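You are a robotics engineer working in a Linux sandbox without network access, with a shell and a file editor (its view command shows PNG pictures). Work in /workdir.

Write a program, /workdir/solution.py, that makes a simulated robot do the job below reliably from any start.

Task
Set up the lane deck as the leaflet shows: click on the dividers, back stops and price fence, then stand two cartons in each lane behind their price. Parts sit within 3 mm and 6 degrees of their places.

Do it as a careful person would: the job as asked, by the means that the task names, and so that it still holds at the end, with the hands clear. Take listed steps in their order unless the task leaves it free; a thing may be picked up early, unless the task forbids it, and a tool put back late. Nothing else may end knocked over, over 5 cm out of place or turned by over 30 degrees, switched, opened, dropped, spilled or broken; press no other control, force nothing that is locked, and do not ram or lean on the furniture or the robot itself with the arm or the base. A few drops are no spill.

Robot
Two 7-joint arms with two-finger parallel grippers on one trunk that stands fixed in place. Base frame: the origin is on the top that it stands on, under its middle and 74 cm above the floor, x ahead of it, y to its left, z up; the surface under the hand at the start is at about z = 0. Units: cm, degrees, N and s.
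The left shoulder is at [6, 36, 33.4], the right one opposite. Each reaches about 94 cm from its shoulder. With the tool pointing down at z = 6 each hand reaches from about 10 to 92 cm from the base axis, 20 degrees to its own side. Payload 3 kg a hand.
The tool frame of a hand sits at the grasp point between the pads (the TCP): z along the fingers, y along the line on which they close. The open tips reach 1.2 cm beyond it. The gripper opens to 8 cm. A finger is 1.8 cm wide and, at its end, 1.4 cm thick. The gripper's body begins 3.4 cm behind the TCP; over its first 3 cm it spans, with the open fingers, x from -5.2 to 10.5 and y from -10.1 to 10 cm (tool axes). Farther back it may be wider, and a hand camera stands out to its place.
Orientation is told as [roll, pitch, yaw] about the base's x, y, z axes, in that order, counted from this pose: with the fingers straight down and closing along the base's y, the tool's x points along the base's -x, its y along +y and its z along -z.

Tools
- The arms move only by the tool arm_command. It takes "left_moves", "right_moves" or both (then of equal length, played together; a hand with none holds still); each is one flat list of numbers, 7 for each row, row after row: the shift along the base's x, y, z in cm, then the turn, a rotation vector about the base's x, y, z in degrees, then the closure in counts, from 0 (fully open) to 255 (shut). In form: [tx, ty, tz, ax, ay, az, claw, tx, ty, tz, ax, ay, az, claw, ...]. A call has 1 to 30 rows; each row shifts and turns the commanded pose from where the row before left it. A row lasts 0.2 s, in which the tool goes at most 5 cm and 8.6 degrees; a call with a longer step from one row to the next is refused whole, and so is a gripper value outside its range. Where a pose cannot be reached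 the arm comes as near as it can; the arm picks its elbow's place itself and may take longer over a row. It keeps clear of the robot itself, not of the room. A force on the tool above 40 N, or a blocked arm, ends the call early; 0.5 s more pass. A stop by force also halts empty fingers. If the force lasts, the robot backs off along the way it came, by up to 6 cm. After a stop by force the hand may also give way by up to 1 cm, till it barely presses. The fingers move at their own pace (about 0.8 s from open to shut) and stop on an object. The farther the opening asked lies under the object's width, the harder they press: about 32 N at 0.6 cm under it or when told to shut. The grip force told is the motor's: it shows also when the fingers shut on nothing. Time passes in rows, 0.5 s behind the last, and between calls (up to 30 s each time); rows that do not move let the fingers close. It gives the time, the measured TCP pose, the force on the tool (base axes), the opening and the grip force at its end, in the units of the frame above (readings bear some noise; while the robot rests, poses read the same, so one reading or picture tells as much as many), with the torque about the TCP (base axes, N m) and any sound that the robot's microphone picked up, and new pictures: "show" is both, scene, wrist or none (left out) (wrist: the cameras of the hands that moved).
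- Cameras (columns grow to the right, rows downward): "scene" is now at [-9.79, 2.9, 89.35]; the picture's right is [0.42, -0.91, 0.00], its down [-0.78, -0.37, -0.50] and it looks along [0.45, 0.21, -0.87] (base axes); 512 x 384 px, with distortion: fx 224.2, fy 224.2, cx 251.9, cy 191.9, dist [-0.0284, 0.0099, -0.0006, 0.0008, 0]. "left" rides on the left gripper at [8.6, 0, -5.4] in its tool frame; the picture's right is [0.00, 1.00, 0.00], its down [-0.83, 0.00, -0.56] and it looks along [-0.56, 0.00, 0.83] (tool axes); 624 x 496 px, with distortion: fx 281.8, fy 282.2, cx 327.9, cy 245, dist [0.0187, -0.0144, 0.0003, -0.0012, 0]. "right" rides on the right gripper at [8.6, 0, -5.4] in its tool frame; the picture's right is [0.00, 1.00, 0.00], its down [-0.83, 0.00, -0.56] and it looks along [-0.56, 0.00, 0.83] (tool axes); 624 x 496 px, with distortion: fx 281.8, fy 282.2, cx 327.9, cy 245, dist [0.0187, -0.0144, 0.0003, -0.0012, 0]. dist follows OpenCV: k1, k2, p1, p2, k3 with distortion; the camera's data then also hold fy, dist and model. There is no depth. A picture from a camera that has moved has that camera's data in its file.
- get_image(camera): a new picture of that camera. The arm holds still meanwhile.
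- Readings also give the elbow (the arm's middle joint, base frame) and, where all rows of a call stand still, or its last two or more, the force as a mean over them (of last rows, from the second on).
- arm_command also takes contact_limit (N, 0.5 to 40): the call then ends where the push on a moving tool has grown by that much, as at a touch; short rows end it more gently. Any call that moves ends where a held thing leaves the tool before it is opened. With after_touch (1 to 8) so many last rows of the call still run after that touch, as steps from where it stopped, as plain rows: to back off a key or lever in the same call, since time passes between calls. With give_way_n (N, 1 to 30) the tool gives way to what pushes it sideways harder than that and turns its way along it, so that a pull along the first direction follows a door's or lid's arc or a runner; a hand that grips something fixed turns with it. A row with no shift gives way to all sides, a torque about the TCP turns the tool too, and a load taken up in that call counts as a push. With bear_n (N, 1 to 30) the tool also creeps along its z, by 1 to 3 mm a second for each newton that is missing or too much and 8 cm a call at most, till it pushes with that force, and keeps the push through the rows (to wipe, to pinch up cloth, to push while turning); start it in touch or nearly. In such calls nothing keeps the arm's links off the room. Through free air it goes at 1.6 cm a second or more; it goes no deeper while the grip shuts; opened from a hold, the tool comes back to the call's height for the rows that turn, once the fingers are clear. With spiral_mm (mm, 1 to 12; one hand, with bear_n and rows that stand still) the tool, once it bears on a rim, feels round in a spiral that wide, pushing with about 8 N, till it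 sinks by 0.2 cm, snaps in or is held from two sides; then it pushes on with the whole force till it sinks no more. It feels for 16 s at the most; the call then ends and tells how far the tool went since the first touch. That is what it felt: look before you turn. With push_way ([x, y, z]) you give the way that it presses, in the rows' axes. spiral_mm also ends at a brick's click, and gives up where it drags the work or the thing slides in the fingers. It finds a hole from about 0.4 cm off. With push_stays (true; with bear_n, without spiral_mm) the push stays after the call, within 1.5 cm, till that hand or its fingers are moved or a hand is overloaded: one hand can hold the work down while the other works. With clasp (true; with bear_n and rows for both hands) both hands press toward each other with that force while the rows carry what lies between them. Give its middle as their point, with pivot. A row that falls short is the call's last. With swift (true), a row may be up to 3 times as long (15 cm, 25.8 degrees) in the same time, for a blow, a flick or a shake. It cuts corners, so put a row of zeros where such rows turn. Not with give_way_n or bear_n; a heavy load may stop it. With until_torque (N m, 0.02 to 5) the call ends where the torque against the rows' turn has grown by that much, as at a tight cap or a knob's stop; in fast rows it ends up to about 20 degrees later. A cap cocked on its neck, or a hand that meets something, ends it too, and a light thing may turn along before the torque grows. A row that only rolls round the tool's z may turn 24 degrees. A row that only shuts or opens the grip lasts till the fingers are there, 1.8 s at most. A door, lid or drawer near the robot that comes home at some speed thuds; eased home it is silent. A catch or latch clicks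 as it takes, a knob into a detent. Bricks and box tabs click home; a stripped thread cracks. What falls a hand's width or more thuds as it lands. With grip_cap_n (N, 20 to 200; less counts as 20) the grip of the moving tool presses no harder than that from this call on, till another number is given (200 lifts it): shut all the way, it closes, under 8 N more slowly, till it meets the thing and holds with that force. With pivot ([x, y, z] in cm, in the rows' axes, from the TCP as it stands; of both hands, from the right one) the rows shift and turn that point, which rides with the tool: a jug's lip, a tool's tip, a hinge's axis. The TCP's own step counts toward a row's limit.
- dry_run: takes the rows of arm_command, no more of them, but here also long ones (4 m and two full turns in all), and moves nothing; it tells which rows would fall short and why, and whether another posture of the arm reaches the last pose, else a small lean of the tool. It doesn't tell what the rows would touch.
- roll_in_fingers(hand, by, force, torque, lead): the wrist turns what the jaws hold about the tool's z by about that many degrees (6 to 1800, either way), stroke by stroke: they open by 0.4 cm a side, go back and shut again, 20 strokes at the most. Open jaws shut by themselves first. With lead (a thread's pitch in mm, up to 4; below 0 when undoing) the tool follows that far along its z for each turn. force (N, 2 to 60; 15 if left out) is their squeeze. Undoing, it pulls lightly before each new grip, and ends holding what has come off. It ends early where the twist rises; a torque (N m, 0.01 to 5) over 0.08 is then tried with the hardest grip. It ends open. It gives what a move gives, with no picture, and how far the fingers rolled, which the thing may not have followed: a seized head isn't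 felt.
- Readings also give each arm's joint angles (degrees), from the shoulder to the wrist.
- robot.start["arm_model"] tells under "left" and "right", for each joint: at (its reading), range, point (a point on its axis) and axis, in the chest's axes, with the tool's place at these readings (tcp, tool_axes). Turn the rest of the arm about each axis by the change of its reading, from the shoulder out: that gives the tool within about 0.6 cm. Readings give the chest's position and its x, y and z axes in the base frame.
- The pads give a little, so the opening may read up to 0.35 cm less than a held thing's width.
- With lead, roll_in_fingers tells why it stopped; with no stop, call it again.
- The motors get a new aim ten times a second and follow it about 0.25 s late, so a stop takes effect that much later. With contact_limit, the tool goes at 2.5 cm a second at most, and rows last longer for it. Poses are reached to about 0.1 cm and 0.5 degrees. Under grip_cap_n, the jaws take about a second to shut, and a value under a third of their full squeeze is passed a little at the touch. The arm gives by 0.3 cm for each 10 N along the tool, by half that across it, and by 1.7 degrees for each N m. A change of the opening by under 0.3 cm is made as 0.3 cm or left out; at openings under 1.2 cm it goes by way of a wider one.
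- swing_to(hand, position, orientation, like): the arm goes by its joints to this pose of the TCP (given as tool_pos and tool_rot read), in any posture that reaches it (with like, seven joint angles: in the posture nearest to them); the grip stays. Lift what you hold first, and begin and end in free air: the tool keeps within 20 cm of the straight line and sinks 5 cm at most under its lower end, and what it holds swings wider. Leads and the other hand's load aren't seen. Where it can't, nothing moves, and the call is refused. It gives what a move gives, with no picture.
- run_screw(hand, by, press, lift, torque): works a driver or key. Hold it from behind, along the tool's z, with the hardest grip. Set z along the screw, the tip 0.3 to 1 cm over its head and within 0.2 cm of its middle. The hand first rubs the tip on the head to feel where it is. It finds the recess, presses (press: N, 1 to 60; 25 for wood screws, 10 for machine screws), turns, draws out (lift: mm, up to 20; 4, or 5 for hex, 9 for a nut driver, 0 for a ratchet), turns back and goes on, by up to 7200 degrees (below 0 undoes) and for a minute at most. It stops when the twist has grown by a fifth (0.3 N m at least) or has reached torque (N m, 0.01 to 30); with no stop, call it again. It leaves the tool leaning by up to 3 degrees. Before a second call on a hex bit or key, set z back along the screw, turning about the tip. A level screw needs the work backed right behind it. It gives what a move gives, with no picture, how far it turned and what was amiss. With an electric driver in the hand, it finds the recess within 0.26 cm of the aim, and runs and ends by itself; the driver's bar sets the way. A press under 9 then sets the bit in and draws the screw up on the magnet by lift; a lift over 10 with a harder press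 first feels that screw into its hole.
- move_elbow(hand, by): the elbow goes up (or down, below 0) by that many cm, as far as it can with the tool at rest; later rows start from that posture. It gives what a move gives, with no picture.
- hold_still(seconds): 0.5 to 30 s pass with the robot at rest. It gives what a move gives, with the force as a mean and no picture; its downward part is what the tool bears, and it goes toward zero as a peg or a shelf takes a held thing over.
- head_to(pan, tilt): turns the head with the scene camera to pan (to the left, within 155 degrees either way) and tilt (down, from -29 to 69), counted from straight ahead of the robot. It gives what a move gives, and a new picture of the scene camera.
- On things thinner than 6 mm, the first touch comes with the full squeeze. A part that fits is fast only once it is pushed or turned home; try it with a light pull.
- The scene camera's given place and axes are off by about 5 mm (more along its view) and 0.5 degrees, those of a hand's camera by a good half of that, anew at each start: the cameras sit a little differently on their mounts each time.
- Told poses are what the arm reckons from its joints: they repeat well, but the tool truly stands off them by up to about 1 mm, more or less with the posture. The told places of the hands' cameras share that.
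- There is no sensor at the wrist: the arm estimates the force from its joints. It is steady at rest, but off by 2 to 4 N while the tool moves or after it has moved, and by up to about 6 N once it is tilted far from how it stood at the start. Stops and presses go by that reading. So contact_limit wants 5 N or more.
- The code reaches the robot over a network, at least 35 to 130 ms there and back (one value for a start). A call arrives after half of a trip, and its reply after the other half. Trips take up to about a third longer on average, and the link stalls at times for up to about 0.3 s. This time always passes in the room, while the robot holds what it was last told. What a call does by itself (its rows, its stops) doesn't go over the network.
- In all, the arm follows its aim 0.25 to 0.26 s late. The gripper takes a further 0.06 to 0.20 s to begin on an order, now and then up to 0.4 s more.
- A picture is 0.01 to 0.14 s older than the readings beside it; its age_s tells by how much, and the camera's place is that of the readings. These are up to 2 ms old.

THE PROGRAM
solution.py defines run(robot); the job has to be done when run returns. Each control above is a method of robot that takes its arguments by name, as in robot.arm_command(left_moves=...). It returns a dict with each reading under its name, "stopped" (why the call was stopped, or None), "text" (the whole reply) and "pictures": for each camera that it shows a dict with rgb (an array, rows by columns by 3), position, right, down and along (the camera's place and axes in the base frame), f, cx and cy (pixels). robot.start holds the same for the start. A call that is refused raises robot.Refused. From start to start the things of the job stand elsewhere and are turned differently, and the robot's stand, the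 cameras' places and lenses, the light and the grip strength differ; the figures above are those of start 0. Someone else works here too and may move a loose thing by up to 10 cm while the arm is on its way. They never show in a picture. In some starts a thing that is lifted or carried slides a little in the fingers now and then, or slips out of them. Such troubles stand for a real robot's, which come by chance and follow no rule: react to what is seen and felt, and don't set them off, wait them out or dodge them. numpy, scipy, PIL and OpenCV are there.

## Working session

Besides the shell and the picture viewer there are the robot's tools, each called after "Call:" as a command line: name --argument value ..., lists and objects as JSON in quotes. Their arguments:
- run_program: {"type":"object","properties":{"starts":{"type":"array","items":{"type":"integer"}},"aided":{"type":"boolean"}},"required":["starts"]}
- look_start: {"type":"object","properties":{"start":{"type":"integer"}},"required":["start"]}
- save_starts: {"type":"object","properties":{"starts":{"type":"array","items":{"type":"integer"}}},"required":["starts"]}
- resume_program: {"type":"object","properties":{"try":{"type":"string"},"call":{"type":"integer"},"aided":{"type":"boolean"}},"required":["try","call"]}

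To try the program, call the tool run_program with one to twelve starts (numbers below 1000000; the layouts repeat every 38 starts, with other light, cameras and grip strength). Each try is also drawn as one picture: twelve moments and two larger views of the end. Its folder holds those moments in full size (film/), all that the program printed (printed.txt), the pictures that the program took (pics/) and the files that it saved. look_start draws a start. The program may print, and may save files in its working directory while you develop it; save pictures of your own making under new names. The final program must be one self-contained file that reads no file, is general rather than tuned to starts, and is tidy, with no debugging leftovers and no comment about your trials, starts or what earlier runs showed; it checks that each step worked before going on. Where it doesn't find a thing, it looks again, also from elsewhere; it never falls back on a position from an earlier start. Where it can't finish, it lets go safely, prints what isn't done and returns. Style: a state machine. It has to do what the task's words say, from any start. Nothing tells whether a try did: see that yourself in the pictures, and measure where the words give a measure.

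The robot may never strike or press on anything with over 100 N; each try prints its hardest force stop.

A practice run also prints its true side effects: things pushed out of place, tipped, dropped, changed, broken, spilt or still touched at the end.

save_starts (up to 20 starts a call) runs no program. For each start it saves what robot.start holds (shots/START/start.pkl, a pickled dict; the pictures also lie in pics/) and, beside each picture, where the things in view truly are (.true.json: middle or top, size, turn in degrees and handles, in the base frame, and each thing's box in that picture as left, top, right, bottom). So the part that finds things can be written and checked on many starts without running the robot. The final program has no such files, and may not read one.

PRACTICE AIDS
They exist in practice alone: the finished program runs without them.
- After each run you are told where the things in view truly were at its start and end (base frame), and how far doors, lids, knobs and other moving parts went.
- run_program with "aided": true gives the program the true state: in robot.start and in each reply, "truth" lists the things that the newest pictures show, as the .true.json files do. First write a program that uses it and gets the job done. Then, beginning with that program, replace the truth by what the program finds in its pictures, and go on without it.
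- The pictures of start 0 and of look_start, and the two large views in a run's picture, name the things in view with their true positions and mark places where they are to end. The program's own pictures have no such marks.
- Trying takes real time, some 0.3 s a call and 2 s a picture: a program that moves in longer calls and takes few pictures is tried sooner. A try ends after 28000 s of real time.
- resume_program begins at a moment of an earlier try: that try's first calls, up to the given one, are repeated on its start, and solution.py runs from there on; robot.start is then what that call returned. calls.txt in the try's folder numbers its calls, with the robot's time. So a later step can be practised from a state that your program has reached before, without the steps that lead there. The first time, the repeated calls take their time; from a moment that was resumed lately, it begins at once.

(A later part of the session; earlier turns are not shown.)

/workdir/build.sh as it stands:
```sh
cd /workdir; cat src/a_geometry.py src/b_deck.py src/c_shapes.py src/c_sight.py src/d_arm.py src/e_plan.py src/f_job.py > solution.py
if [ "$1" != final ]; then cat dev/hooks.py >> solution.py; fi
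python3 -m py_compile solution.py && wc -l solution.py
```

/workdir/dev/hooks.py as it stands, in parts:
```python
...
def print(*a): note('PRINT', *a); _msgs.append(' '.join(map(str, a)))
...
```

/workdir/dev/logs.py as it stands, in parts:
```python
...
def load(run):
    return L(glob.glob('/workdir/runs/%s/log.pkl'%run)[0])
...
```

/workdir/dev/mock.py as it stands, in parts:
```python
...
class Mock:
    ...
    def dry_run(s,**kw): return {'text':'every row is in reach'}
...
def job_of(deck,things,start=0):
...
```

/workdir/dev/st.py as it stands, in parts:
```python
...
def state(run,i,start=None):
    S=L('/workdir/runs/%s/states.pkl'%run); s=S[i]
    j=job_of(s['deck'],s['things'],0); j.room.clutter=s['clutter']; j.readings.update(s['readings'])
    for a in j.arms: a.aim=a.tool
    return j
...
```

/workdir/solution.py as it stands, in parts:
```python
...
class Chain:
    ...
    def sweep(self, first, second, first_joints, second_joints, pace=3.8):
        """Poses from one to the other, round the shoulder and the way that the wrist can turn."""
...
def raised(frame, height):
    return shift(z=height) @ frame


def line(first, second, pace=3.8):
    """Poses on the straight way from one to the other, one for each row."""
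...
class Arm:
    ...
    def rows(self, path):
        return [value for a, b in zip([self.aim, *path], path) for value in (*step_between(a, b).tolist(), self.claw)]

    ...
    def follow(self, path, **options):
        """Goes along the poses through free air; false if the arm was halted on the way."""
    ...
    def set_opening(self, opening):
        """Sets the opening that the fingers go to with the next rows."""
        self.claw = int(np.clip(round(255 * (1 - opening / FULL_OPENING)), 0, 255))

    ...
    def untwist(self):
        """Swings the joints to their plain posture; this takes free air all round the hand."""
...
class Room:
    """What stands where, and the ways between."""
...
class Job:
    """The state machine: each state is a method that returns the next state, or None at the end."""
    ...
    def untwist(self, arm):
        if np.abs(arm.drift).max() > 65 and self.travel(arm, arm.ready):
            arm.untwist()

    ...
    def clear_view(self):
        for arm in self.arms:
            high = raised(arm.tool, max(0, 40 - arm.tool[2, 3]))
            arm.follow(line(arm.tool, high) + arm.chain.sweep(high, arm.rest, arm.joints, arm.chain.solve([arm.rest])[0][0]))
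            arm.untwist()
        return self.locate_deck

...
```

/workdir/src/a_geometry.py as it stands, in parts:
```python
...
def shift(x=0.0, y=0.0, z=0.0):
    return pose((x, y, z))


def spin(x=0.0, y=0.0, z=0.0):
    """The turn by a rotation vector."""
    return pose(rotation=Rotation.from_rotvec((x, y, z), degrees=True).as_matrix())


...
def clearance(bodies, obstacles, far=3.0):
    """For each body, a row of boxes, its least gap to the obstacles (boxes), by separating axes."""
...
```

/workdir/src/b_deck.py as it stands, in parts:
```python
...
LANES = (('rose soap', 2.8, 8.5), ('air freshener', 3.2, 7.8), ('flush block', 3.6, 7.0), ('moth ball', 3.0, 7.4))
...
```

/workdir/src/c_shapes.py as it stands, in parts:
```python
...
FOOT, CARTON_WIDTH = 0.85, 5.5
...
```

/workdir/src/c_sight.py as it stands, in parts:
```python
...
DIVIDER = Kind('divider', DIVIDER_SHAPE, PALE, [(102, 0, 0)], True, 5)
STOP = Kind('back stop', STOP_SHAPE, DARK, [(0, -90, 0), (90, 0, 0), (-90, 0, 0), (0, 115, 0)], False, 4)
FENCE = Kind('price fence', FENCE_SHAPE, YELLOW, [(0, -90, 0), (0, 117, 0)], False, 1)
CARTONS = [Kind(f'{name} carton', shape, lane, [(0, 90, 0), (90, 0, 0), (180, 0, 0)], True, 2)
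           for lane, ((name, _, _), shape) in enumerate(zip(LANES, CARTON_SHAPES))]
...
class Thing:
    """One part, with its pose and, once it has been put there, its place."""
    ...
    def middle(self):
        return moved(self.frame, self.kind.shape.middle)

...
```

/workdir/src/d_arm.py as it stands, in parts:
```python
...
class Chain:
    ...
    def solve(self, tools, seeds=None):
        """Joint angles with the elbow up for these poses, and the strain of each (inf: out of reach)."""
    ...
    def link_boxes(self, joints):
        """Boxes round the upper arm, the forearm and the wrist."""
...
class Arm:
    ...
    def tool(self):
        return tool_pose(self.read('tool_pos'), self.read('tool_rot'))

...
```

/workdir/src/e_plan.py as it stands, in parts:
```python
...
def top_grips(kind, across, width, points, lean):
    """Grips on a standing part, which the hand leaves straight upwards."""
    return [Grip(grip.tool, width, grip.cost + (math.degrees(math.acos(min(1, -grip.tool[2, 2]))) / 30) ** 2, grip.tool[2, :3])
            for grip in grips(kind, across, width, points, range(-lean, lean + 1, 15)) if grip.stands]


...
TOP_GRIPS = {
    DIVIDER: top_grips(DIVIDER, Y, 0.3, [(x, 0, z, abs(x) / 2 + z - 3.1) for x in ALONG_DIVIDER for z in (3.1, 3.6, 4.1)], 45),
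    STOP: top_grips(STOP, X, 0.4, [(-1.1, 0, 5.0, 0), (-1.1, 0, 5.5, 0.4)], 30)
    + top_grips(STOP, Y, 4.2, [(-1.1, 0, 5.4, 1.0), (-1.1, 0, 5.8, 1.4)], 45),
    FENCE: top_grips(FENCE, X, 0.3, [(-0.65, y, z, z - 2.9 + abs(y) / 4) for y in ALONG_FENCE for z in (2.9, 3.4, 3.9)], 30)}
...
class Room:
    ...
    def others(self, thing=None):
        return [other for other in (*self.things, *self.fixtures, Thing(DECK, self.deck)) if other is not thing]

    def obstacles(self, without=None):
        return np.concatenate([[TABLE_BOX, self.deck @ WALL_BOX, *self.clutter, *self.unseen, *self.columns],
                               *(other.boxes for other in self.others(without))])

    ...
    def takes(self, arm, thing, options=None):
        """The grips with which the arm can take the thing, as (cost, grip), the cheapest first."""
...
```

```bash
cd /workdir && grep -n "STATE choose\|PLAN" runs/023_start18/notes.txt | sed -n 30,56p | cut -c1-190; cat > tmp/q4.py <<'E'
from dev.st import *
j=state('023_start18',22); r=j.room
f=[t for t in r.things if t.kind is CARTONS[1] and not t.place][0]; print(f.middle)
names=['table','wall']+['clutter']*len(r.clutter)+['col']*2+[o.kind.name for o in r.others(f) for b in o.boxes]+['keep']
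for a in j.arms:
    ob=np.array([*r.obstacles(f),*a.keep_out])
    print(a.name,[(round(c,1),g.tool[:3,3],g.tool[:3,2]) for c,g in r.takes(a,f)][:5])
    for g in TOP_GRIPS[f.kind]:
        if g.tool[2,3]>6.6: continue
        T=f.frame@g.tool; H=T@g.hand_before
        G=np.array([[clearance([[h]],[o],3)[0] for o in ob] for h in H]); aa,b=np.unravel_index(G.argmin(),G.shape)
        q,s=a.chain.solve([T]); Lk=a.chain.link_boxes(q)[0,1:]
        G2=np.array([[clearance([[h]],[o],3)[0] for o in ob] for h in Lk]); a2,b2=np.unravel_index(G2.argmin(),G2.shape)
        print('  ',g.width,T[:3,2],T[:3,0],'%.2f h%d %s'%(G.min(),aa,names[b]),q[0].round(),s.round(1),'%.2f l%d %s'%(G2.min(),a2,names[b2]))
print(j.arms[1].chain.limits)
E
python3 -m tmp.q4 | cut -c1-200
```

```text
518:  PLAN Move right price fence [41.58 20.98  1.7 ] -> price fence [20.76 16.01  1.4 ] grip [-0.65 -1.6   3.4 ] 0.3 z [ 0.  0. -1.] cost 7.4 cpu 1.4
547:STATE choose 16
576:STATE choose 17
577:  PLAN Move right flush block carton [43.5  -8.24  3.5 ] -> rear flush block carton [27.46 12.17  1.4 ] grip [0.  0.  5.7] 5.5 z [ 0.  0. -1.] cost 2.4 cpu 2.7
604:STATE choose 18
605:  PLAN Move right moth ball carton [26.79 -7.53  3.7 ] -> rear moth ball carton [26.57  4.47  1.4 ] grip [0.  0.  7.2] 5.5 z [ 0.  0. -1.] cost 3.8 cpu 1.4
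633:STATE choose 19
634:  PLAN Move right air freshener carton [16.46 -8.43  3.9 ] -> rear air freshener carton [26.85 19.87  1.4 ] grip [0.  0.  7.6] 5.5 z [-0.26  0.   -0.97] cost 6.8 cpu 0.8
659:STATE choose 20
660:  PLAN Move right rose soap carton [36.04 -8.03  4.25] -> rear rose soap carton [26.24 27.57  1.4 ] grip [0.  0.  8.3] 5.5 z [ 0.26  0.   -0.97] cost 8.8 cpu 1.3
687:STATE choose 21
709:STATE choose 22
710:  PLAN Move right flush block carton [ 44.05 -19.84   3.5 ] -> front flush block carton [23.56 12.17  1.4 ] grip [0.  0.  5.7] 5.5 z [ 0.  0. -1.] cost 4.2 cpu 1.6
735:STATE choose 23
739:  PLAN Move left moth ball carton [ 27.51 -19.11   3.7 ] -> front moth ball carton [23.27  4.47  1.4 ] grip [0.  0.  7.2] 5.5 z [ 0.  0. -1.] cost 7.0 cpu 0.9
766:STATE choose 24
767:  PLAN Move left rose soap carton [ 34.66 -15.03   4.25] -> front rose soap carton [23.14 27.57  1.4 ] grip [0.  0.  8.3] 5.5 z [-0.71  0.   -0.71] cost 7.7 cpu 2.7
791:STATE choose 25
792:  PLAN Move left rose soap carton [23.14 27.57  5.65] -> None [30.32 46.02  0.  ] grip [0.  0.  8.3] 5.5 z [-0.71  0.   -0.71] cost 6.2 cpu 1.8
817:STATE choose 26
818:  PLAN Move left rose soap carton [30.32 46.02  4.25] -> front rose soap carton [23.14 27.57  1.4 ] grip [0.  0.  8.3] 5.5 z [-0.71  0.   -0.71] cost 6.1 cpu 1.9
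864:STATE choose 27
865:  PLAN Move left rose soap carton [36.59 46.36  1.4 ] -> None [37.32 46.03  0.  ] grip [-1.4   0.    4.25] 5.5 z [ 0.87  0.   -0.5 ] cost 2.3 cpu 1.9
890:STATE choose 28
891:  PLAN Move left rose soap carton [37.32 46.03  4.25] -> front rose soap carton [23.14 27.57  1.4 ] grip [0.  0.  8.3] 5.5 z [-0.71  0.   -0.71] cost 7.5 cpu 2.3
916:STATE choose 29
917:  PLAN Move left rose soap carton [23.14 27.57  5.65] -> None [30.32 46.02  0.  ] grip [0.  0.  8.3] 5.5 z [-0.71  0.   -0.71] cost 6.2 cpu 1.0
[  9.36 -19.82   3.9 ]
left []
   5.5 [-0.7   0.08 -0.71] [ 0.7  -0.08 -0.71] -6.14 h6 keep [  70.   37.    6.  110.   44.   61. -143.] [0.] -2.38 l0 keep
   5.5 [-0.7   0.08 -0.71] [-0.7   0.08  0.71] -6.14 h6 keep [ 70.  37.   6. 110.  44.  61.  37.] [0.] -2.38 l0 keep
   5.5 [-0.5   0.06 -0.87] [ 0.86 -0.1  -0.5 ] -5.95 h6 keep [  75.   32.    5.  116.   36.   47. -135.] [0.] -3.97 l1 keep
   5.5 [-0.5   0.06 -0.87] [-0.86  0.1   0.5 ] -5.95 h6 keep [ 75.  32.   5. 116.  36.  47.  45.] [0.] -3.96 l1 keep
   5.5 [-0.26  0.03 -0.97] [ 0.96 -0.11 -0.26] -5.69 h6 keep [  81.   29.    4.  121.   23.   35. -122.] [0.] -3.15 l1 keep
   5.5 [-0.26  0.03 -0.97] [-0.96  0.11  0.26] -5.69 h6 keep [ 81.  29.   4. 121.  23.  35.  58.] [0.] -3.15 l1 keep
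   5.5 [-0.  0. -1.] [ 0.99 -0.11 -0.  ] -5.41 h6 keep [  87.   28.    0.  125.   -0.   27. -100.] [0.] -4.05 l0 head's pole
   5.5 [-0.  0. -1.] [-0.99  0.11  0.  ] -5.41 h6 keep [ 87.  28.   0. 125.   0.  27.  80.] [0.] -4.05 l0 head's pole
   5.5 [ 0.26 -0.03 -0.97] [ 0.96 -0.11  0.26] -5.30 h6 keep [ 93.  28.  -5. 125. -27.  28. -74.] [0.] -6.31 l0 head's pole
   5.5 [ 0.26 -0.03 -0.97] [-0.96  0.11 -0.26] -5.30 h6 keep [ 93.  28.  -5. 125. -27.  28. 106.] [1.] -6.31 l0 head's pole
   5.5 [ 0.5  -0.06 -0.87] [ 0.86 -0.1   0.5 ] -5.19 h6 keep [ 99.  30.  -8. 122. -48.  36. -53.] [0.] -8.99 l0 head's pole
   5.5 [ 0.5  -0.06 -0.87] [-0.86  0.1  -0.5 ] -5.19 h6 keep [122.  34. -31. 124. -29.  29. 115.] [inf] -15.10 l0 head's pole
   5.5 [ 0.7  -0.08 -0.71] [ 0.7  -0.08  0.71] -5.08 h6 keep [105.  33.  -9. 119. -60.  48. -40.] [0.] -12.45 l0 head's pole
   5.5 [ 0.7  -0.08 -0.71] [-0.7   0.08 -0.71] -5.08 h6 keep [147.  48. -51. 123. -18.  31. 115.] [4.6] -10.77 l0 head's pole
   3.2 [ 0.08  0.7  -0.71] [-0.08 -0.7  -0.71] -16.85 h10 keep [  89.   52.   -1.   80.   -5.   93. -186.] [0.] -17.13 l1 keep
   3.2 [ 0.08  0.7  -0.71] [0.08 0.7  0.71] -16.85 h10 keep [89. 52. -1. 80. -5. 93. -6.] [0.] -17.13 l1 keep
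   3.2 [ 0.06  0.5  -0.87] [-0.1  -0.86 -0.5 ] -14.59 h10 keep [  88.   41.   -0.   98.   -4.   71. -186.] [0.] -12.98 l1 keep
   3.2 [ 0.06  0.5  -0.87] [0.1  0.86 0.5 ] -14.59 h10 keep [88. 41. -0. 98. -4. 71. -6.] [0.] -12.99 l1 keep
   3.2 [ 0.03  0.26 -0.97] [-0.11 -0.96 -0.26] -8.33 h8 keep [  87.   33.   -0.  112.   -3.   50. -187.] [0.] -7.06 l1 keep
   3.2 [ 0.03  0.26 -0.97] [0.11 0.96 0.26] -8.19 h10 keep [ 87.  33.  -0. 112.  -3.  50.  -7.] [0.] -7.07 l1 keep
   3.2 [-0.  0. -1.] [-0.11 -0.99 -0.  ] -6.53 h8 keep [  87.   28.    0.  125.   -0.   27. -190.] [0.2] -4.05 l0 head's pole
   3.2 [-0.  0. -1.] [0.11 0.99 0.  ] -0.91 h10 keep [ 87.  28.   0. 125.   0.  27. -10.] [0.] -4.05 l0 head's pole
   3.2 [-0.03 -0.26 -0.97] [-0.11 -0.96  0.26] -5.01 h8 keep [  83.   27.    4.  134.    8.    5. -198.] [1.2] -4.37 l0 head's pole
   3.2 [-0.03 -0.26 -0.97] [ 0.11  0.96 -0.26] 0.84 h7 keep [ 83.  27.   4. 134.   8.   5. -18.] [0.] -4.37 l0 head's pole
   3.2 [-0.06 -0.5  -0.87] [-0.1  -0.86  0.5 ] -2.81 h8 keep [  71.   31.   14.  139.   -2.  -19. -194.] [1.4] -4.39 l0 head's pole
   3.2 [-0.06 -0.5  -0.87] [ 0.1   0.86 -0.5 ] 2.13 h10 head's pole [ 69.  32.  16. 139.   2. -19. -18.] [0.9] -5.12 l0 head's pole
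   3.2 [-0.08 -0.7  -0.71] [-0.08 -0.7   0.71] -0.09 h8 keep [  64.   39.   18.  142.   -6.  -29. -196.] [inf] -4.32 l0 head's pole
   3.2 [-0.08 -0.7  -0.71] [ 0.08  0.7  -0.71] 1.48 h8 table [ 61.  40.  22. 142.  -4. -29. -19.] [inf] -5.03 l0 head's pole
right []
   5.5 [-0.7   0.08 -0.71] [ 0.7  -0.08 -0.71] -3.83 h6 arm's foot [  48.   -3.    3.  170.   54.   48. -174.] [inf] 3.00 l0 table
   5.5 [-0.7   0.08 -0.71] [-0.7   0.08  0.71] -3.83 h6 arm's foot [ 48.  -3.   3. 170.  54.  48.   6.] [inf] 3.00 l0 table
   5.5 [-0.5   0.06 -0.87] [ 0.86 -0.1  -0.5 ] -3.83 h6 arm's foot [  52.  -52.   18.  170.   51.   59. -149.] [inf] 3.00 l0 table
   5.5 [-0.5   0.06 -0.87] [-0.86  0.1   0.5 ] -3.83 h6 arm's foot [ 52. -51.  18. 170.  51.  58.  30.] [inf] 3.00 l0 table
   5.5 [-0.26  0.03 -0.97] [ 0.96 -0.11 -0.26] -3.63 h6 arm's foot [  75.  -95.   14.  170.   29.   88. -109.] [inf] 3.00 l0 table
   5.5 [-0.26  0.03 -0.97] [-0.96  0.11  0.26] -3.63 h6 arm's foot [ 75. -95.  14. 170.  29.  88.  71.] [inf] 3.00 l0 table
   5.5 [-0.  0. -1.] [ 0.99 -0.11 -0.  ] -3.41 h6 arm's foot [ 78. -95.  -0. 170.  -0.  84. -95.] [inf] 3.00 l0 table
   5.5 [-0.  0. -1.] [-0.99  0.11  0.  ] -3.41 h6 arm's foot [ 78. -95.  -0. 170.  -0.  84.  85.] [inf] 3.00 l0 table
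   5.5 [ 0.26 -0.03 -0.97] [ 0.96 -0.11  0.26] -3.30 h6 arm's foot [ 80. -95. -13. 170. -28.  87. -82.] [inf] 3.00 l0 table
   5.5 [ 0.26 -0.03 -0.97] [-0.96  0.11 -0.26] -3.30 h6 arm's foot [ 85. -95. -18. 170. -32.  87. 102.] [inf] 3.00 l0 table
   5.5 [ 0.5  -0.06 -0.87] [ 0.86 -0.1   0.5 ] -3.19 h6 arm's foot [102. -95. -14. 170. -41.  94. -61.] [inf] 3.00 l0 table
   5.5 [ 0.5  -0.06 -0.87] [-0.86  0.1  -0.5 ] -3.19 h6 arm's foot [147. -95.  52. 170.  25. 103. 115.] [inf] 2.77 l0 clutter
   5.5 [ 0.7  -0.08 -0.71] [ 0.7  -0.08  0.71] -3.08 h6 arm's foot [112.  -7.  -4. 170. -61.  48.  -7.] [inf] -1.83 l0 head's pole
   5.5 [ 0.7  -0.08 -0.71] [-0.7   0.08 -0.71] -3.08 h6 arm's foot [105.  -3.   6. 170. -60.  50. 115.] [inf] -1.63 l0 head's pole
   3.2 [ 0.08  0.7  -0.71] [-0.08 -0.7  -0.71] -10.31 h10 col [ 155.  -81.  100.  170.  160.  -29. -109.] [inf] 0.59 l0 clutter
   3.2 [ 0.08  0.7  -0.71] [0.08 0.7  0.71] -10.31 h10 col [ 160.  -43. -160.  170.  -34.  -29. -205.] [inf] -4.48 l0 clutter
   3.2 [ 0.06  0.5  -0.87] [-0.1  -0.86 -0.5 ] -7.22 h8 arm's foot [160. -95.  66. 170.  44.  92.  47.] [inf] 2.05 l0 clutter
   3.2 [ 0.06  0.5  -0.87] [0.1  0.86 0.5 ] -5.72 h10 col [  74.  -95.   18.  170.   27.   72. -198.] [inf] 3.00 l0 table
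   3.2 [ 0.03  0.26 -0.97] [-0.11 -0.96 -0.26] -6.23 h8 arm's foot [ 97. -95.  10. 170.   8.  80.   5.] [inf] 3.00 l0 table
   3.2 [ 0.03  0.26 -0.97] [0.11 0.96 0.26] -1.11 h10 col [  97.  -95.   10.  170.    8.   80. -175.] [inf] 3.00 l0 table
   3.2 [-0.  0. -1.] [-0.11 -0.99 -0.  ] -3.10 h8 arm's foot [ 78. -95.  -0. 170.  -0.  84.  -5.] [inf] 3.00 l0 table
   3.2 [-0.  0. -1.] [0.11 0.99 0.  ] 1.58 h7 arm's foot [  78.  -95.   -0.  170.   -0.   84. -185.] [inf] 3.00 l0 table
   3.2 [-0.03 -0.26 -0.97] [-0.11 -0.96  0.26] -1.05 h8 arm's foot [ 79. -63.  -2. 170.  -3.  58.  -3.] [inf] 3.00 l0 table
   3.2 [-0.03 -0.26 -0.97] [ 0.11  0.96 -0.26] 2.84 h7 arm's foot [  79.  -63.   -2.  170.   -3.   58. -183.] [inf] 3.00 l0 table
   3.2 [-0.06 -0.5  -0.87] [-0.1  -0.86  0.5 ] 1.19 h8 col [ 80.  -7.  -0. 170.  -3.  40.  -1.] [inf] -0.14 l0 head's pole
   3.2 [-0.06 -0.5  -0.87] [ 0.1   0.86 -0.5 ] 2.13 h10 head's pole [  80.   -7.   -0.  170.   -3.   40. -181.] [inf] -0.12 l0 head's pole
   3.2 [-0.08 -0.7  -0.71] [-0.08 -0.7   0.71] 2.13 h10 head's pole [ 81.   5.  -0. 166.  -3.  53.  -1.] [1.2] -0.58 l0 head's pole
   3.2 [-0.08 -0.7  -0.71] [ 0.08  0.7  -0.71] 1.48 h8 table [  81.    5.   -0.  166.   -3.   53. -181.] [1.2] -0.56 l0 head's pole
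[[-164.  164.]
 [ -99.   99.]
 [-164.  164.]
 [   6.  174.]
 [-164.  164.]
 [ -33.  179.]
 [-209.  119.]]
```

```bash
cd /workdir && cat > tmp/q5.py <<'E'
from dev.st import *
import json
TN={'lane divider':DIVIDER,'back stop':STOP,'price fence':FENCE,**{k.name:k for k in CARTONS}}
def layout(s):
    d=json.load(open('/workdir/shots/%d/pics/000_scene.true.json'%s)); T=d['things'] if isinstance(d,dict) else d
    out=[]
    for o in T:
        k=TN.get(o['name'])
        if k and not o['tilt']: out.append((k.name,shift(*o['centre'][:2])@spin(z=o['yaw']+90),None))
    return out
if __name__=='__main__':
  for s in range(38):
    th=layout(s); j=job_of(shift(200,0),th,s); r=j.room; r.clutter=[]; all_=list(r.things); rep=[]
    for t in all_:
        if t.middle[0]>25: continue
        r.things=[t]; c=[min([c for c,g in r.takes(a,t)],default=np.inf) for a in j.arms]
        if min(c)>3: rep.append('%s %s yaw %.0f: %.1f %.1f'%(t.kind.name[:7],t.middle[:2],np.degrees(np.arctan2(t.frame[1,0],t.frame[0,0])),*c))
    print(s,len(th),' | '.join(rep))
E
python3 -m tmp.q5
```

```text
0 15 
1 16 
2 16 air fre [ 20.4 -27.4] yaw 4: 3.7 4.1 | divider [24.6 39.1] yaw -7: 3.8 7.2
3 16 air fre [ 16.3 -26.2] yaw -6: inf inf
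4 16 air fre [ 14.8 -19.8] yaw -18: inf 3.7 | air fre [ 21.5 -33.3] yaw 32: inf 4.8 | divider [20.7 24.2] yaw -9: 3.8 3.7
5 16 
6 16 air fre [ 19.2 -18.9] yaw -21: 3.9 3.3
7 16 air fre [ 16.3 -24.1] yaw -39: inf 5.3
8 16 
9 16 
10 16 moth ba [ 20.3 -26.1] yaw 172: inf 4.5
11 16 
12 16 
13 16 
14 16 air fre [ 13.4 -22.7] yaw 5: inf inf
15 16 
16 16 
17 16 air fre [ 19.8 -24.9] yaw 21: 3.8 3.2
18 16 air fre [  9.3 -19.8] yaw -6: inf inf
19 16 
20 16 
21 16 air fre [ 15.2 -22.8] yaw -25: inf 5.1 | divider [24.2 41.2] yaw -7: 3.8 inf
22 16 air fre [ 15.2 -23.6] yaw 24: inf inf
23 16 
24 16 air fre [ 23.5 -31.4] yaw -33: inf 4.5 | air fre [ 20.8 -41.9] yaw -8: inf 4.3 | divider [21.6 26.3] yaw 5: 3.9 3.9 | divider [14.8 17.6] yaw -5: 4.1 4.3
25 15 air fre [ 20.7 -36.5] yaw 35: inf inf | divider [24.4 36.4] yaw 7: 3.8 6.3
26 16 divider [23.7 39.1] yaw -2: 3.8 8.8
27 16 
28 15 
29 16 air fre [ 15.3 -15. ] yaw -16: 3.3 3.1
30 16 air fre [ 13.7 -23.1] yaw 27: inf inf
31 16 air fre [ 21.4 -30.5] yaw 35: inf 4.0 | divider [23.9 45.6] yaw -2: 3.6 inf
32 16 air fre [ 19.7 -25. ] yaw -23: inf 4.6
33 16 
34 16 air fre [ 18.8 -26.1] yaw -34: inf 5.2 | divider [19.3 20.7] yaw 10: 4.1 3.8
35 16 
36 16 air fre [ 16.  -21.6] yaw -17: inf 4.3 | divider [18.3 47.1] yaw 11: 4.3 inf
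37 16 air fre [ 21.7 -32.9] yaw 20: 5.5 4.1
```

```bash
cd /workdir && cat > tmp/q6.py <<'E'
from dev.st import *
from tmp.q5 import layout
j=job_of(shift(200,0),[],0); r=j.room; r.clutter=[]
k=CARTONS[1]; _,depth,height=LANES[1]
G=(top_grips(k, Y, CARTON_WIDTH, [(x, 0, height - down, 1.3 - down) for down in (1.3, 0.7, 0.2) for x in (0,)], 90)
   + top_grips(k, X, depth, [(0, y, height - down, 2.3 - down) for down in (1.3, 0.0) for y in (0,-1.7,1.7)], 90))
print(len(G),len(TOP_GRIPS[k]))
def best(t,G):
    r.things=[t]; out=[]
    for a in j.arms:
        T=r.takes(a,t,G); out.append('%.1f %s w%.1f n%d'%(T[0][0],(t.frame@T[0][1].tool)[:3,2],T[0][1].width,len(T)) if T else '-')
    return out
for x,y,yaw in ((16.3,-26.2,-6),(13.4,-22.7,5),(9.3,-19.8,-6),(15.2,-23.6,24),(20.7,-36.5,35),(13.7,-23.1,27)):
    print(x,y,yaw,best(Thing(k,shift(x,y)@spin(z=yaw)),G))
for y in range(-14,-48,-3):
    row=''
    for x in range(8,28,2):
        s=''
        for yaw in (-60,-30,0,30,60,90):
            t=Thing(k,shift(x,y)@spin(z=yaw)); r.things=[t]
            s+='#' if clearance([t.boxes],r.obstacles(t)[1:])[0]<0.5 else '.' if any(r.takes(a,t,G) for a in j.arms[::-1]) else 'X'
        row+=s+' '
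    print(y,row)
E
python3 -m tmp.q6
```

```text
136 70
16.3 -26.2 -6 ['-', '5.1 [-0.09 -0.86 -0.5 ] w3.2 n2']
13.4 -22.7 5 ['-', '5.0 [ 0.08 -0.86 -0.5 ] w3.2 n7']
9.3 -19.8 -6 ['-', '-']
15.2 -23.6 24 ['-', '4.1 [-0.79 -0.35 -0.5 ] w5.5 n3']
20.7 -36.5 35 ['-', '4.3 [-0.71 -0.5  -0.5 ] w5.5 n5']
13.7 -23.1 27 ['-', '-']
-14 .X..X. ...... ...... ...... ...... ...... ...... ...... ...... ...... 
-17 ..X..X ..X..X ...... ...... ...... ...... ...... ...... ...... ...... 
-20 ..XX.X ..X..X ...... ...... ...... ...... ...... ...... ...... ...... 
-23 X.XX.X ..XX.X ...X.. ...... ...... ...... ...... ...... ...... ...... 
-26 ###### ###### ###### ###### ###### ...... ...... ...... ...... ...... 
-29 ###### ###### ###### ###### ###### #...#. ...... ...... ...... ...... 
-32 ###### ###### ###### ###### ###### #..X#. ...... ...... ...... ...... 
-35 ###### ###### ###### ###### ###### #X.X#. ...... ...... ...... ...... 
-38 ###### ###### ###### ###### ###### #X.X#. ...... ...... ...... ...... 
-41 ###### ###### ###### ###### ###### #X..#. ...... ...... ...... ...... 
-44 ###### ###### ###### ###### ###### #...#. ...... ...... ...... ...... 
-47 ###### ###### ###### ###### ..#### ...... ...... ...... ...... ...... 
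```

```bash
cd /workdir && cat > tmp/q7.py <<'E'
from dev.st import *
j=job_of(shift(200,0),[],0); r=j.room; r.clutter=[]
k=CARTONS[1]; _,depth,height=LANES[1]
G=(top_grips(k, Y, CARTON_WIDTH, [(x, 0, height - down, 1.3 - down) for down in (0.7,) for x in (0,)], 90)
   + top_grips(k, X, depth, [(0, y, height - down, 2.3 - down) for down in (1.3,) for y in (0,)], 90))
for x,y,yaw in ((9.3,-19.8,-6),(13.7,-23.1,27)):
    f=Thing(k,shift(x,y)@spin(z=yaw)); r.things=[f]; a=j.arms[1]
    names=['table','wall']+['col']*2+[o.kind.name for o in r.others(f) for b in o.boxes]+['keep']
    ob=np.array([*r.obstacles(f),*a.keep_out]); print(x,y)
    for g in G:
        T=f.frame@g.tool; H=T@g.hand_before
        if T[:2,2]@(f.middle-a.chain.shoulder)[:2]>0 or T[2,0]<0: continue
        G1=np.array([[clearance([[h]],[o],3)[0] for o in ob] for h in H]); aa,b=np.unravel_index(G1.argmin(),G1.shape)
        q,s=a.chain.solve([T]); Lk=a.chain.link_boxes(q)[0,1:]
        G2=np.array([[clearance([[h]],[o],3)[0] for o in ob] for h in Lk]); a2,b2=np.unravel_index(G2.argmin(),G2.shape)
        print('  ',g.width,T[:3,2],T[:3,0],'%.2f h%d %s'%(G1.min(),aa,names[b]),q[0].round(),s.round(1),'%.2f l%d %s'%(G2.min(),a2,names[b2]))
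E
python3 -m tmp.q7 | cut -c1-200; python3 - <<'E'
from PIL import Image
im=Image.open('/workdir/shots/18/pics/000_scene.png'); print(im.size); im.crop((150,120,480,384)).resize((990,792),Image.LANCZOS).save('/workdir/tmp/m.png')
E
```

```text
9.3 -19.8
   5.5 [ 0.  0. -1.] [-0.99  0.1   0.  ] -3.37 h6 arm's foot [ 79. -95.  -0. 170.  -0.  84.  85.] [inf] 3.00 l0 table
   5.5 [ 0.  0. -1.] [ 0.99 -0.1   0.  ] -3.37 h6 arm's foot [ 79. -95.  -0. 170.  -0.  84. -95.] [inf] 3.00 l0 table
   5.5 [-0.26  0.03 -0.97] [-0.96  0.1   0.26] -3.57 h6 arm's foot [ 73. -95.  14. 170.  28.  88.  70.] [inf] 3.00 l0 table
   5.5 [-0.5   0.05 -0.87] [-0.86  0.09  0.5 ] -3.78 h6 arm's foot [ 54. -80.  18. 170.  46.  77.  41.] [inf] 3.00 l0 table
   5.5 [-0.7   0.07 -0.71] [-0.7   0.07  0.71] -3.78 h6 arm's foot [ 48.  -5.   3. 170.  52.  49.   7.] [inf] 3.00 l0 table
   5.5 [-0.86  0.09 -0.5 ] [-0.5   0.05  0.87] -3.78 h6 arm's foot [ 39.   9.   2. 170.  46.  61.   1.] [2.8] 3.00 l0 table
   3.2 [-0.09 -0.86 -0.5 ] [-0.05 -0.5   0.87] 1.97 h10 head's pole [ 81.  16.  -0. 156.  -3.  68.  -0.] [0.] -1.03 l0 head's pole
   3.2 [-0.07 -0.7  -0.71] [-0.07 -0.7   0.71] 1.97 h10 head's pole [ 81.   5.  -0. 166.  -3.  53.  -1.] [1.2] -0.72 l0 head's pole
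   3.2 [-0.05 -0.5  -0.87] [-0.09 -0.86  0.5 ] 1.22 h8 col [ 80.  -7.  -0. 170.  -3.  40.  -1.] [inf] -0.27 l0 head's pole
   3.2 [-0.03 -0.26 -0.97] [-0.1  -0.96  0.26] -1.04 h8 arm's foot [ 80. -63.  -2. 170.  -3.  58.  -3.] [inf] 3.00 l0 table
   3.2 [ 0.  0. -1.] [0.1  0.99 0.  ] 1.61 h7 arm's foot [  78.  -95.   -0.  170.   -0.   84. -185.] [inf] 3.00 l0 table
   3.2 [ 0.  0. -1.] [-0.1  -0.99  0.  ] -3.10 h8 arm's foot [ 79. -95.  -0. 170.  -0.  84.  -5.] [inf] 3.00 l0 table
13.7 -23.1
   5.5 [ 0.  0. -1.] [-0.89 -0.45  0.  ] -2.50 h8 arm's foot [ 59. -95.  -0. 170.  -0.  87.  32.] [inf] 3.00 l0 table
   5.5 [ 0.  0. -1.] [0.89 0.45 0.  ] -1.51 h10 col [  59.  -95.   -0.  170.   -0.   87. -148.] [inf] 3.00 l0 table
   5.5 [-0.23 -0.12 -0.97] [-0.86 -0.44  0.26] -0.78 h8 col [ 55. -95.   8. 170.  15.  91.  23.] [inf] 3.00 l0 table
   5.5 [-0.45 -0.23 -0.87] [-0.77 -0.39  0.5 ] -0.20 h3 arm's foot [ 47. -15.   4. 170.  19.  43.   7.] [inf] 3.00 l0 table
   5.5 [-0.63 -0.32 -0.71] [-0.63 -0.32  0.71] -0.32 h3 arm's foot [ 46.   1.   1. 170.  17.  53.   3.] [inf] 3.00 l0 table
   5.5 [-0.77 -0.39 -0.5 ] [-0.45 -0.23  0.87] -0.33 h3 arm's foot [ 42.  13.   1. 161.  15.  66.   2.] [0.] 3.00 l0 table
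   3.2 [ 0.39 -0.77 -0.5 ] [ 0.23 -0.45  0.87] -5.77 h10 head's pole [ 89.  13.  -2. 165. -29.  62.  -2.] [0.7] -3.78 l1 head's pole
   3.2 [ 0.32 -0.63 -0.71] [ 0.32 -0.63  0.71] -2.30 h10 head's pole [ 82.   0.  -2. 170. -33.  49.  -4.] [inf] -3.24 l1 head's pole
   3.2 [ 0.23 -0.45 -0.87] [ 0.39 -0.77  0.5 ] -0.98 h6 arm's foot [ 80. -20. -10. 170. -37.  43. -12.] [inf] 0.59 l1 head's pole
   3.2 [ 0.12 -0.23 -0.97] [ 0.44 -0.86  0.26] -1.88 h6 arm's foot [ 65. -95. -12. 170. -23.  92. -44.] [inf] 3.00 l0 table
   3.2 [ 0.  0. -1.] [-0.45  0.89  0.  ] -2.71 h6 arm's foot [115. -95.  45. 170.  43. 108. 115.] [inf] 3.00 l0 table
   3.2 [ 0.  0. -1.] [ 0.45 -0.89  0.  ] -2.71 h6 arm's foot [ 59. -95.  -0. 170.  -0.  87. -58.] [inf] 3.00 l0 table
(512, 384)
```

View /workdir/tmp/m.png

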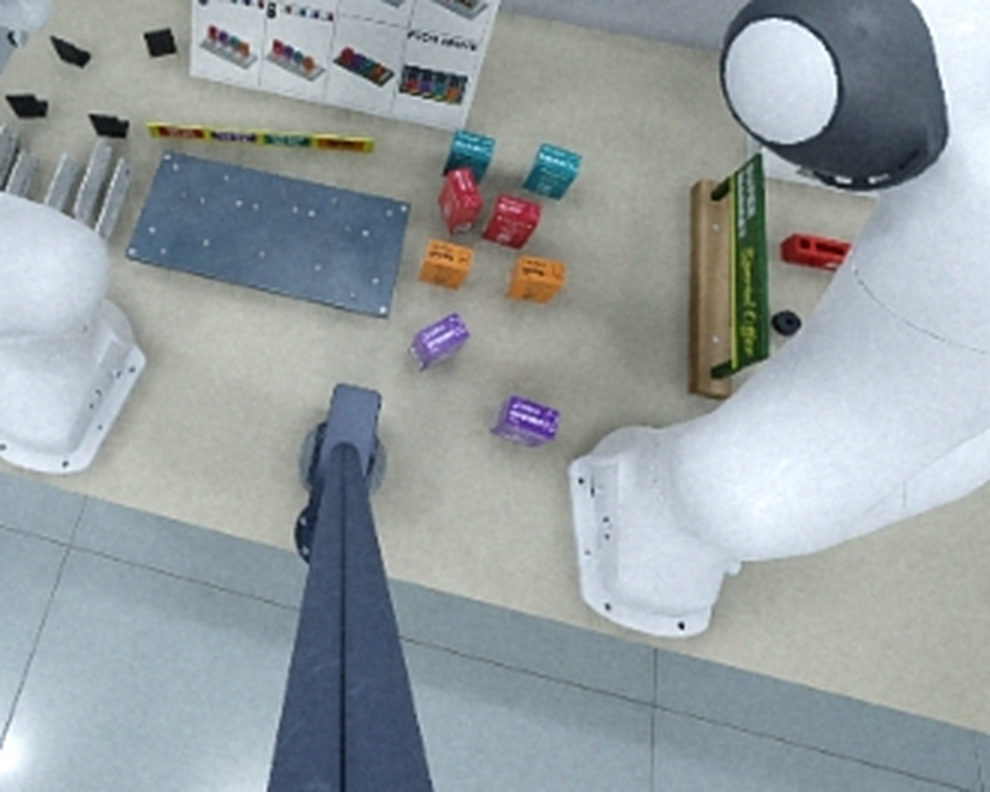

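```bash
cd /workdir && cat > tmp/exp5.py <<'E'

def run(robot):
    import pickle
    job = Job(robot); job.clear_view(); room = job.room = Room(job.arms, shift(200, 0)); room.clutter = []
    k = CARTONS[1]; _, depth, height = LANES[1]
    G = (top_grips(k, Y, CARTON_WIDTH, [(0, 0, height - 1.3, 0)], 90) + top_grips(k, X, depth, [(0, 0, height - 1.3, 0)], 90))
    out = []
    for a in job.arms[::-1]:
        a.follow(a.chain.sweep(a.tool, a.ready, a.joints, a.chain.solve([a.ready])[0][0])); a.untwist()
        for x, y, yaw in ((9.3, -19.8, -6), (13.7, -23.1, 27), (16.3, -26.2, -6), (13.4, -22.7, 5), (15.2, -23.6, 24), (20.7, -36.5, 35)):
            F = shift(x, y) @ spin(z=yaw)
            for g in G:
                T = F @ g.tool
                if T[:2, 2] @ (np.array([x, y]) - (6, -36)) > 0.1: continue
                if a.name == 'left' and abs(T[2, 2]) < 0.6: continue
                up = raised(T, 12)
                path = a.chain.sweep(a.tool, up, a.joints, a.chain.solve([up])[0][0])
                path = [path[i] for i in np.unique(np.linspace(0, len(path) - 1, 20).round().astype(int))] + line(up, T, 2.0) + [T] * 2
                a.set_opening(g.before)
                try: text = robot.dry_run(**{a.name + '_moves': a.rows(path)})['text']
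                except robot.Refused as e: text = 'REFUSED %s' % e
                out.append((a.name, (x, y, yaw), g.width, T, len(path), text))
        a.set_opening(8); a.follow(a.chain.sweep(a.tool, a.rest, a.joints, a.chain.solve([a.rest])[0][0])); a.untwist()
    pickle.dump(out, open('exp.pkl', 'wb')); print(len(out))
E
sh build.sh final >/dev/null && cat tmp/exp5.py >> solution.py
```

```text
(no output)
```

Call:
run_program --starts '[18]' --aided true

```text
start 18: the program ran to its end; ended at 80 s after 217 calls; force stops 0; side effects: none; picture: runs/024_start18/film.png
truly, at the start (base frame, cm): rose soap carton middle [36.1, -8.1, 4.3], turned -153.0 degrees; rose soap carton middle [34.7, -15.1, 4.3], turned -94.0 degrees; air freshener carton middle [16.5, -8.5, 3.9], turned -49.0 degrees; air freshener carton middle [9.3, -19.8, 3.9], turned -96.0 degrees; flush block carton middle [43.6, -8.3, 3.5], turned -95.0 degrees; flush block carton middle [44.1, -19.8, 3.5], turned -99.0 degrees; moth ball carton middle [26.8, -7.6, 3.7], turned -91.0 degrees; moth ball carton middle [27.5, -19.1, 3.7], turned -87.0 degrees; lane divider middle [27.4, 56.2, 2.0], turned -85.0 degrees; lane divider middle [24.4, 52.0, 2.0], turned -86.0 degrees; lane divider middle [25.0, 46.1, 2.0], turned -88.0 degrees; lane divider middle [28.6, 42.2, 2.0], turned -87.0 degrees; lane divider middle [26.3, 38.1, 2.0], turned -87.0 degrees; back stop middle [38.4, 55.9, 2.8], turned -74.0 degrees; back stop middle [38.1, 42.8, 2.8], turned -83.0 degrees; back stop middle [49.1, 53.2, 2.8], turned -101.0 degrees
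truly, at the end (base frame, cm): rose soap carton middle [36.1, -8.1, 4.3], turned -153.0 degrees; rose soap carton middle [34.7, -15.1, 4.3], turned -94.0 degrees; air freshener carton middle [16.5, -8.5, 3.9], turned -49.0 degrees; air freshener carton middle [9.3, -19.8, 3.9], turned -96.0 degrees; flush block carton middle [43.6, -8.3, 3.5], turned -95.0 degrees; flush block carton middle [44.1, -19.8, 3.5], turned -99.0 degrees; moth ball carton middle [26.8, -7.6, 3.7], turned -91.0 degrees; moth ball carton middle [27.5, -19.1, 3.7], turned -87.0 degrees; lane divider middle [27.4, 56.2, 2.0], turned -85.0 degrees; lane divider middle [24.4, 52.0, 2.0], turned -86.0 degrees; lane divider middle [25.0, 46.1, 2.0], turned -88.0 degrees; lane divider middle [28.6, 42.2, 2.0], turned -87.0 degrees; lane divider middle [26.3, 38.1, 2.0], turned -87.0 degrees; back stop middle [38.4, 55.9, 2.8], turned -74.0 degrees; back stop middle [38.1, 42.8, 2.8], turned -83.0 degrees; back stop middle [49.1, 53.2, 2.8], turned -101.0 degrees
204
```

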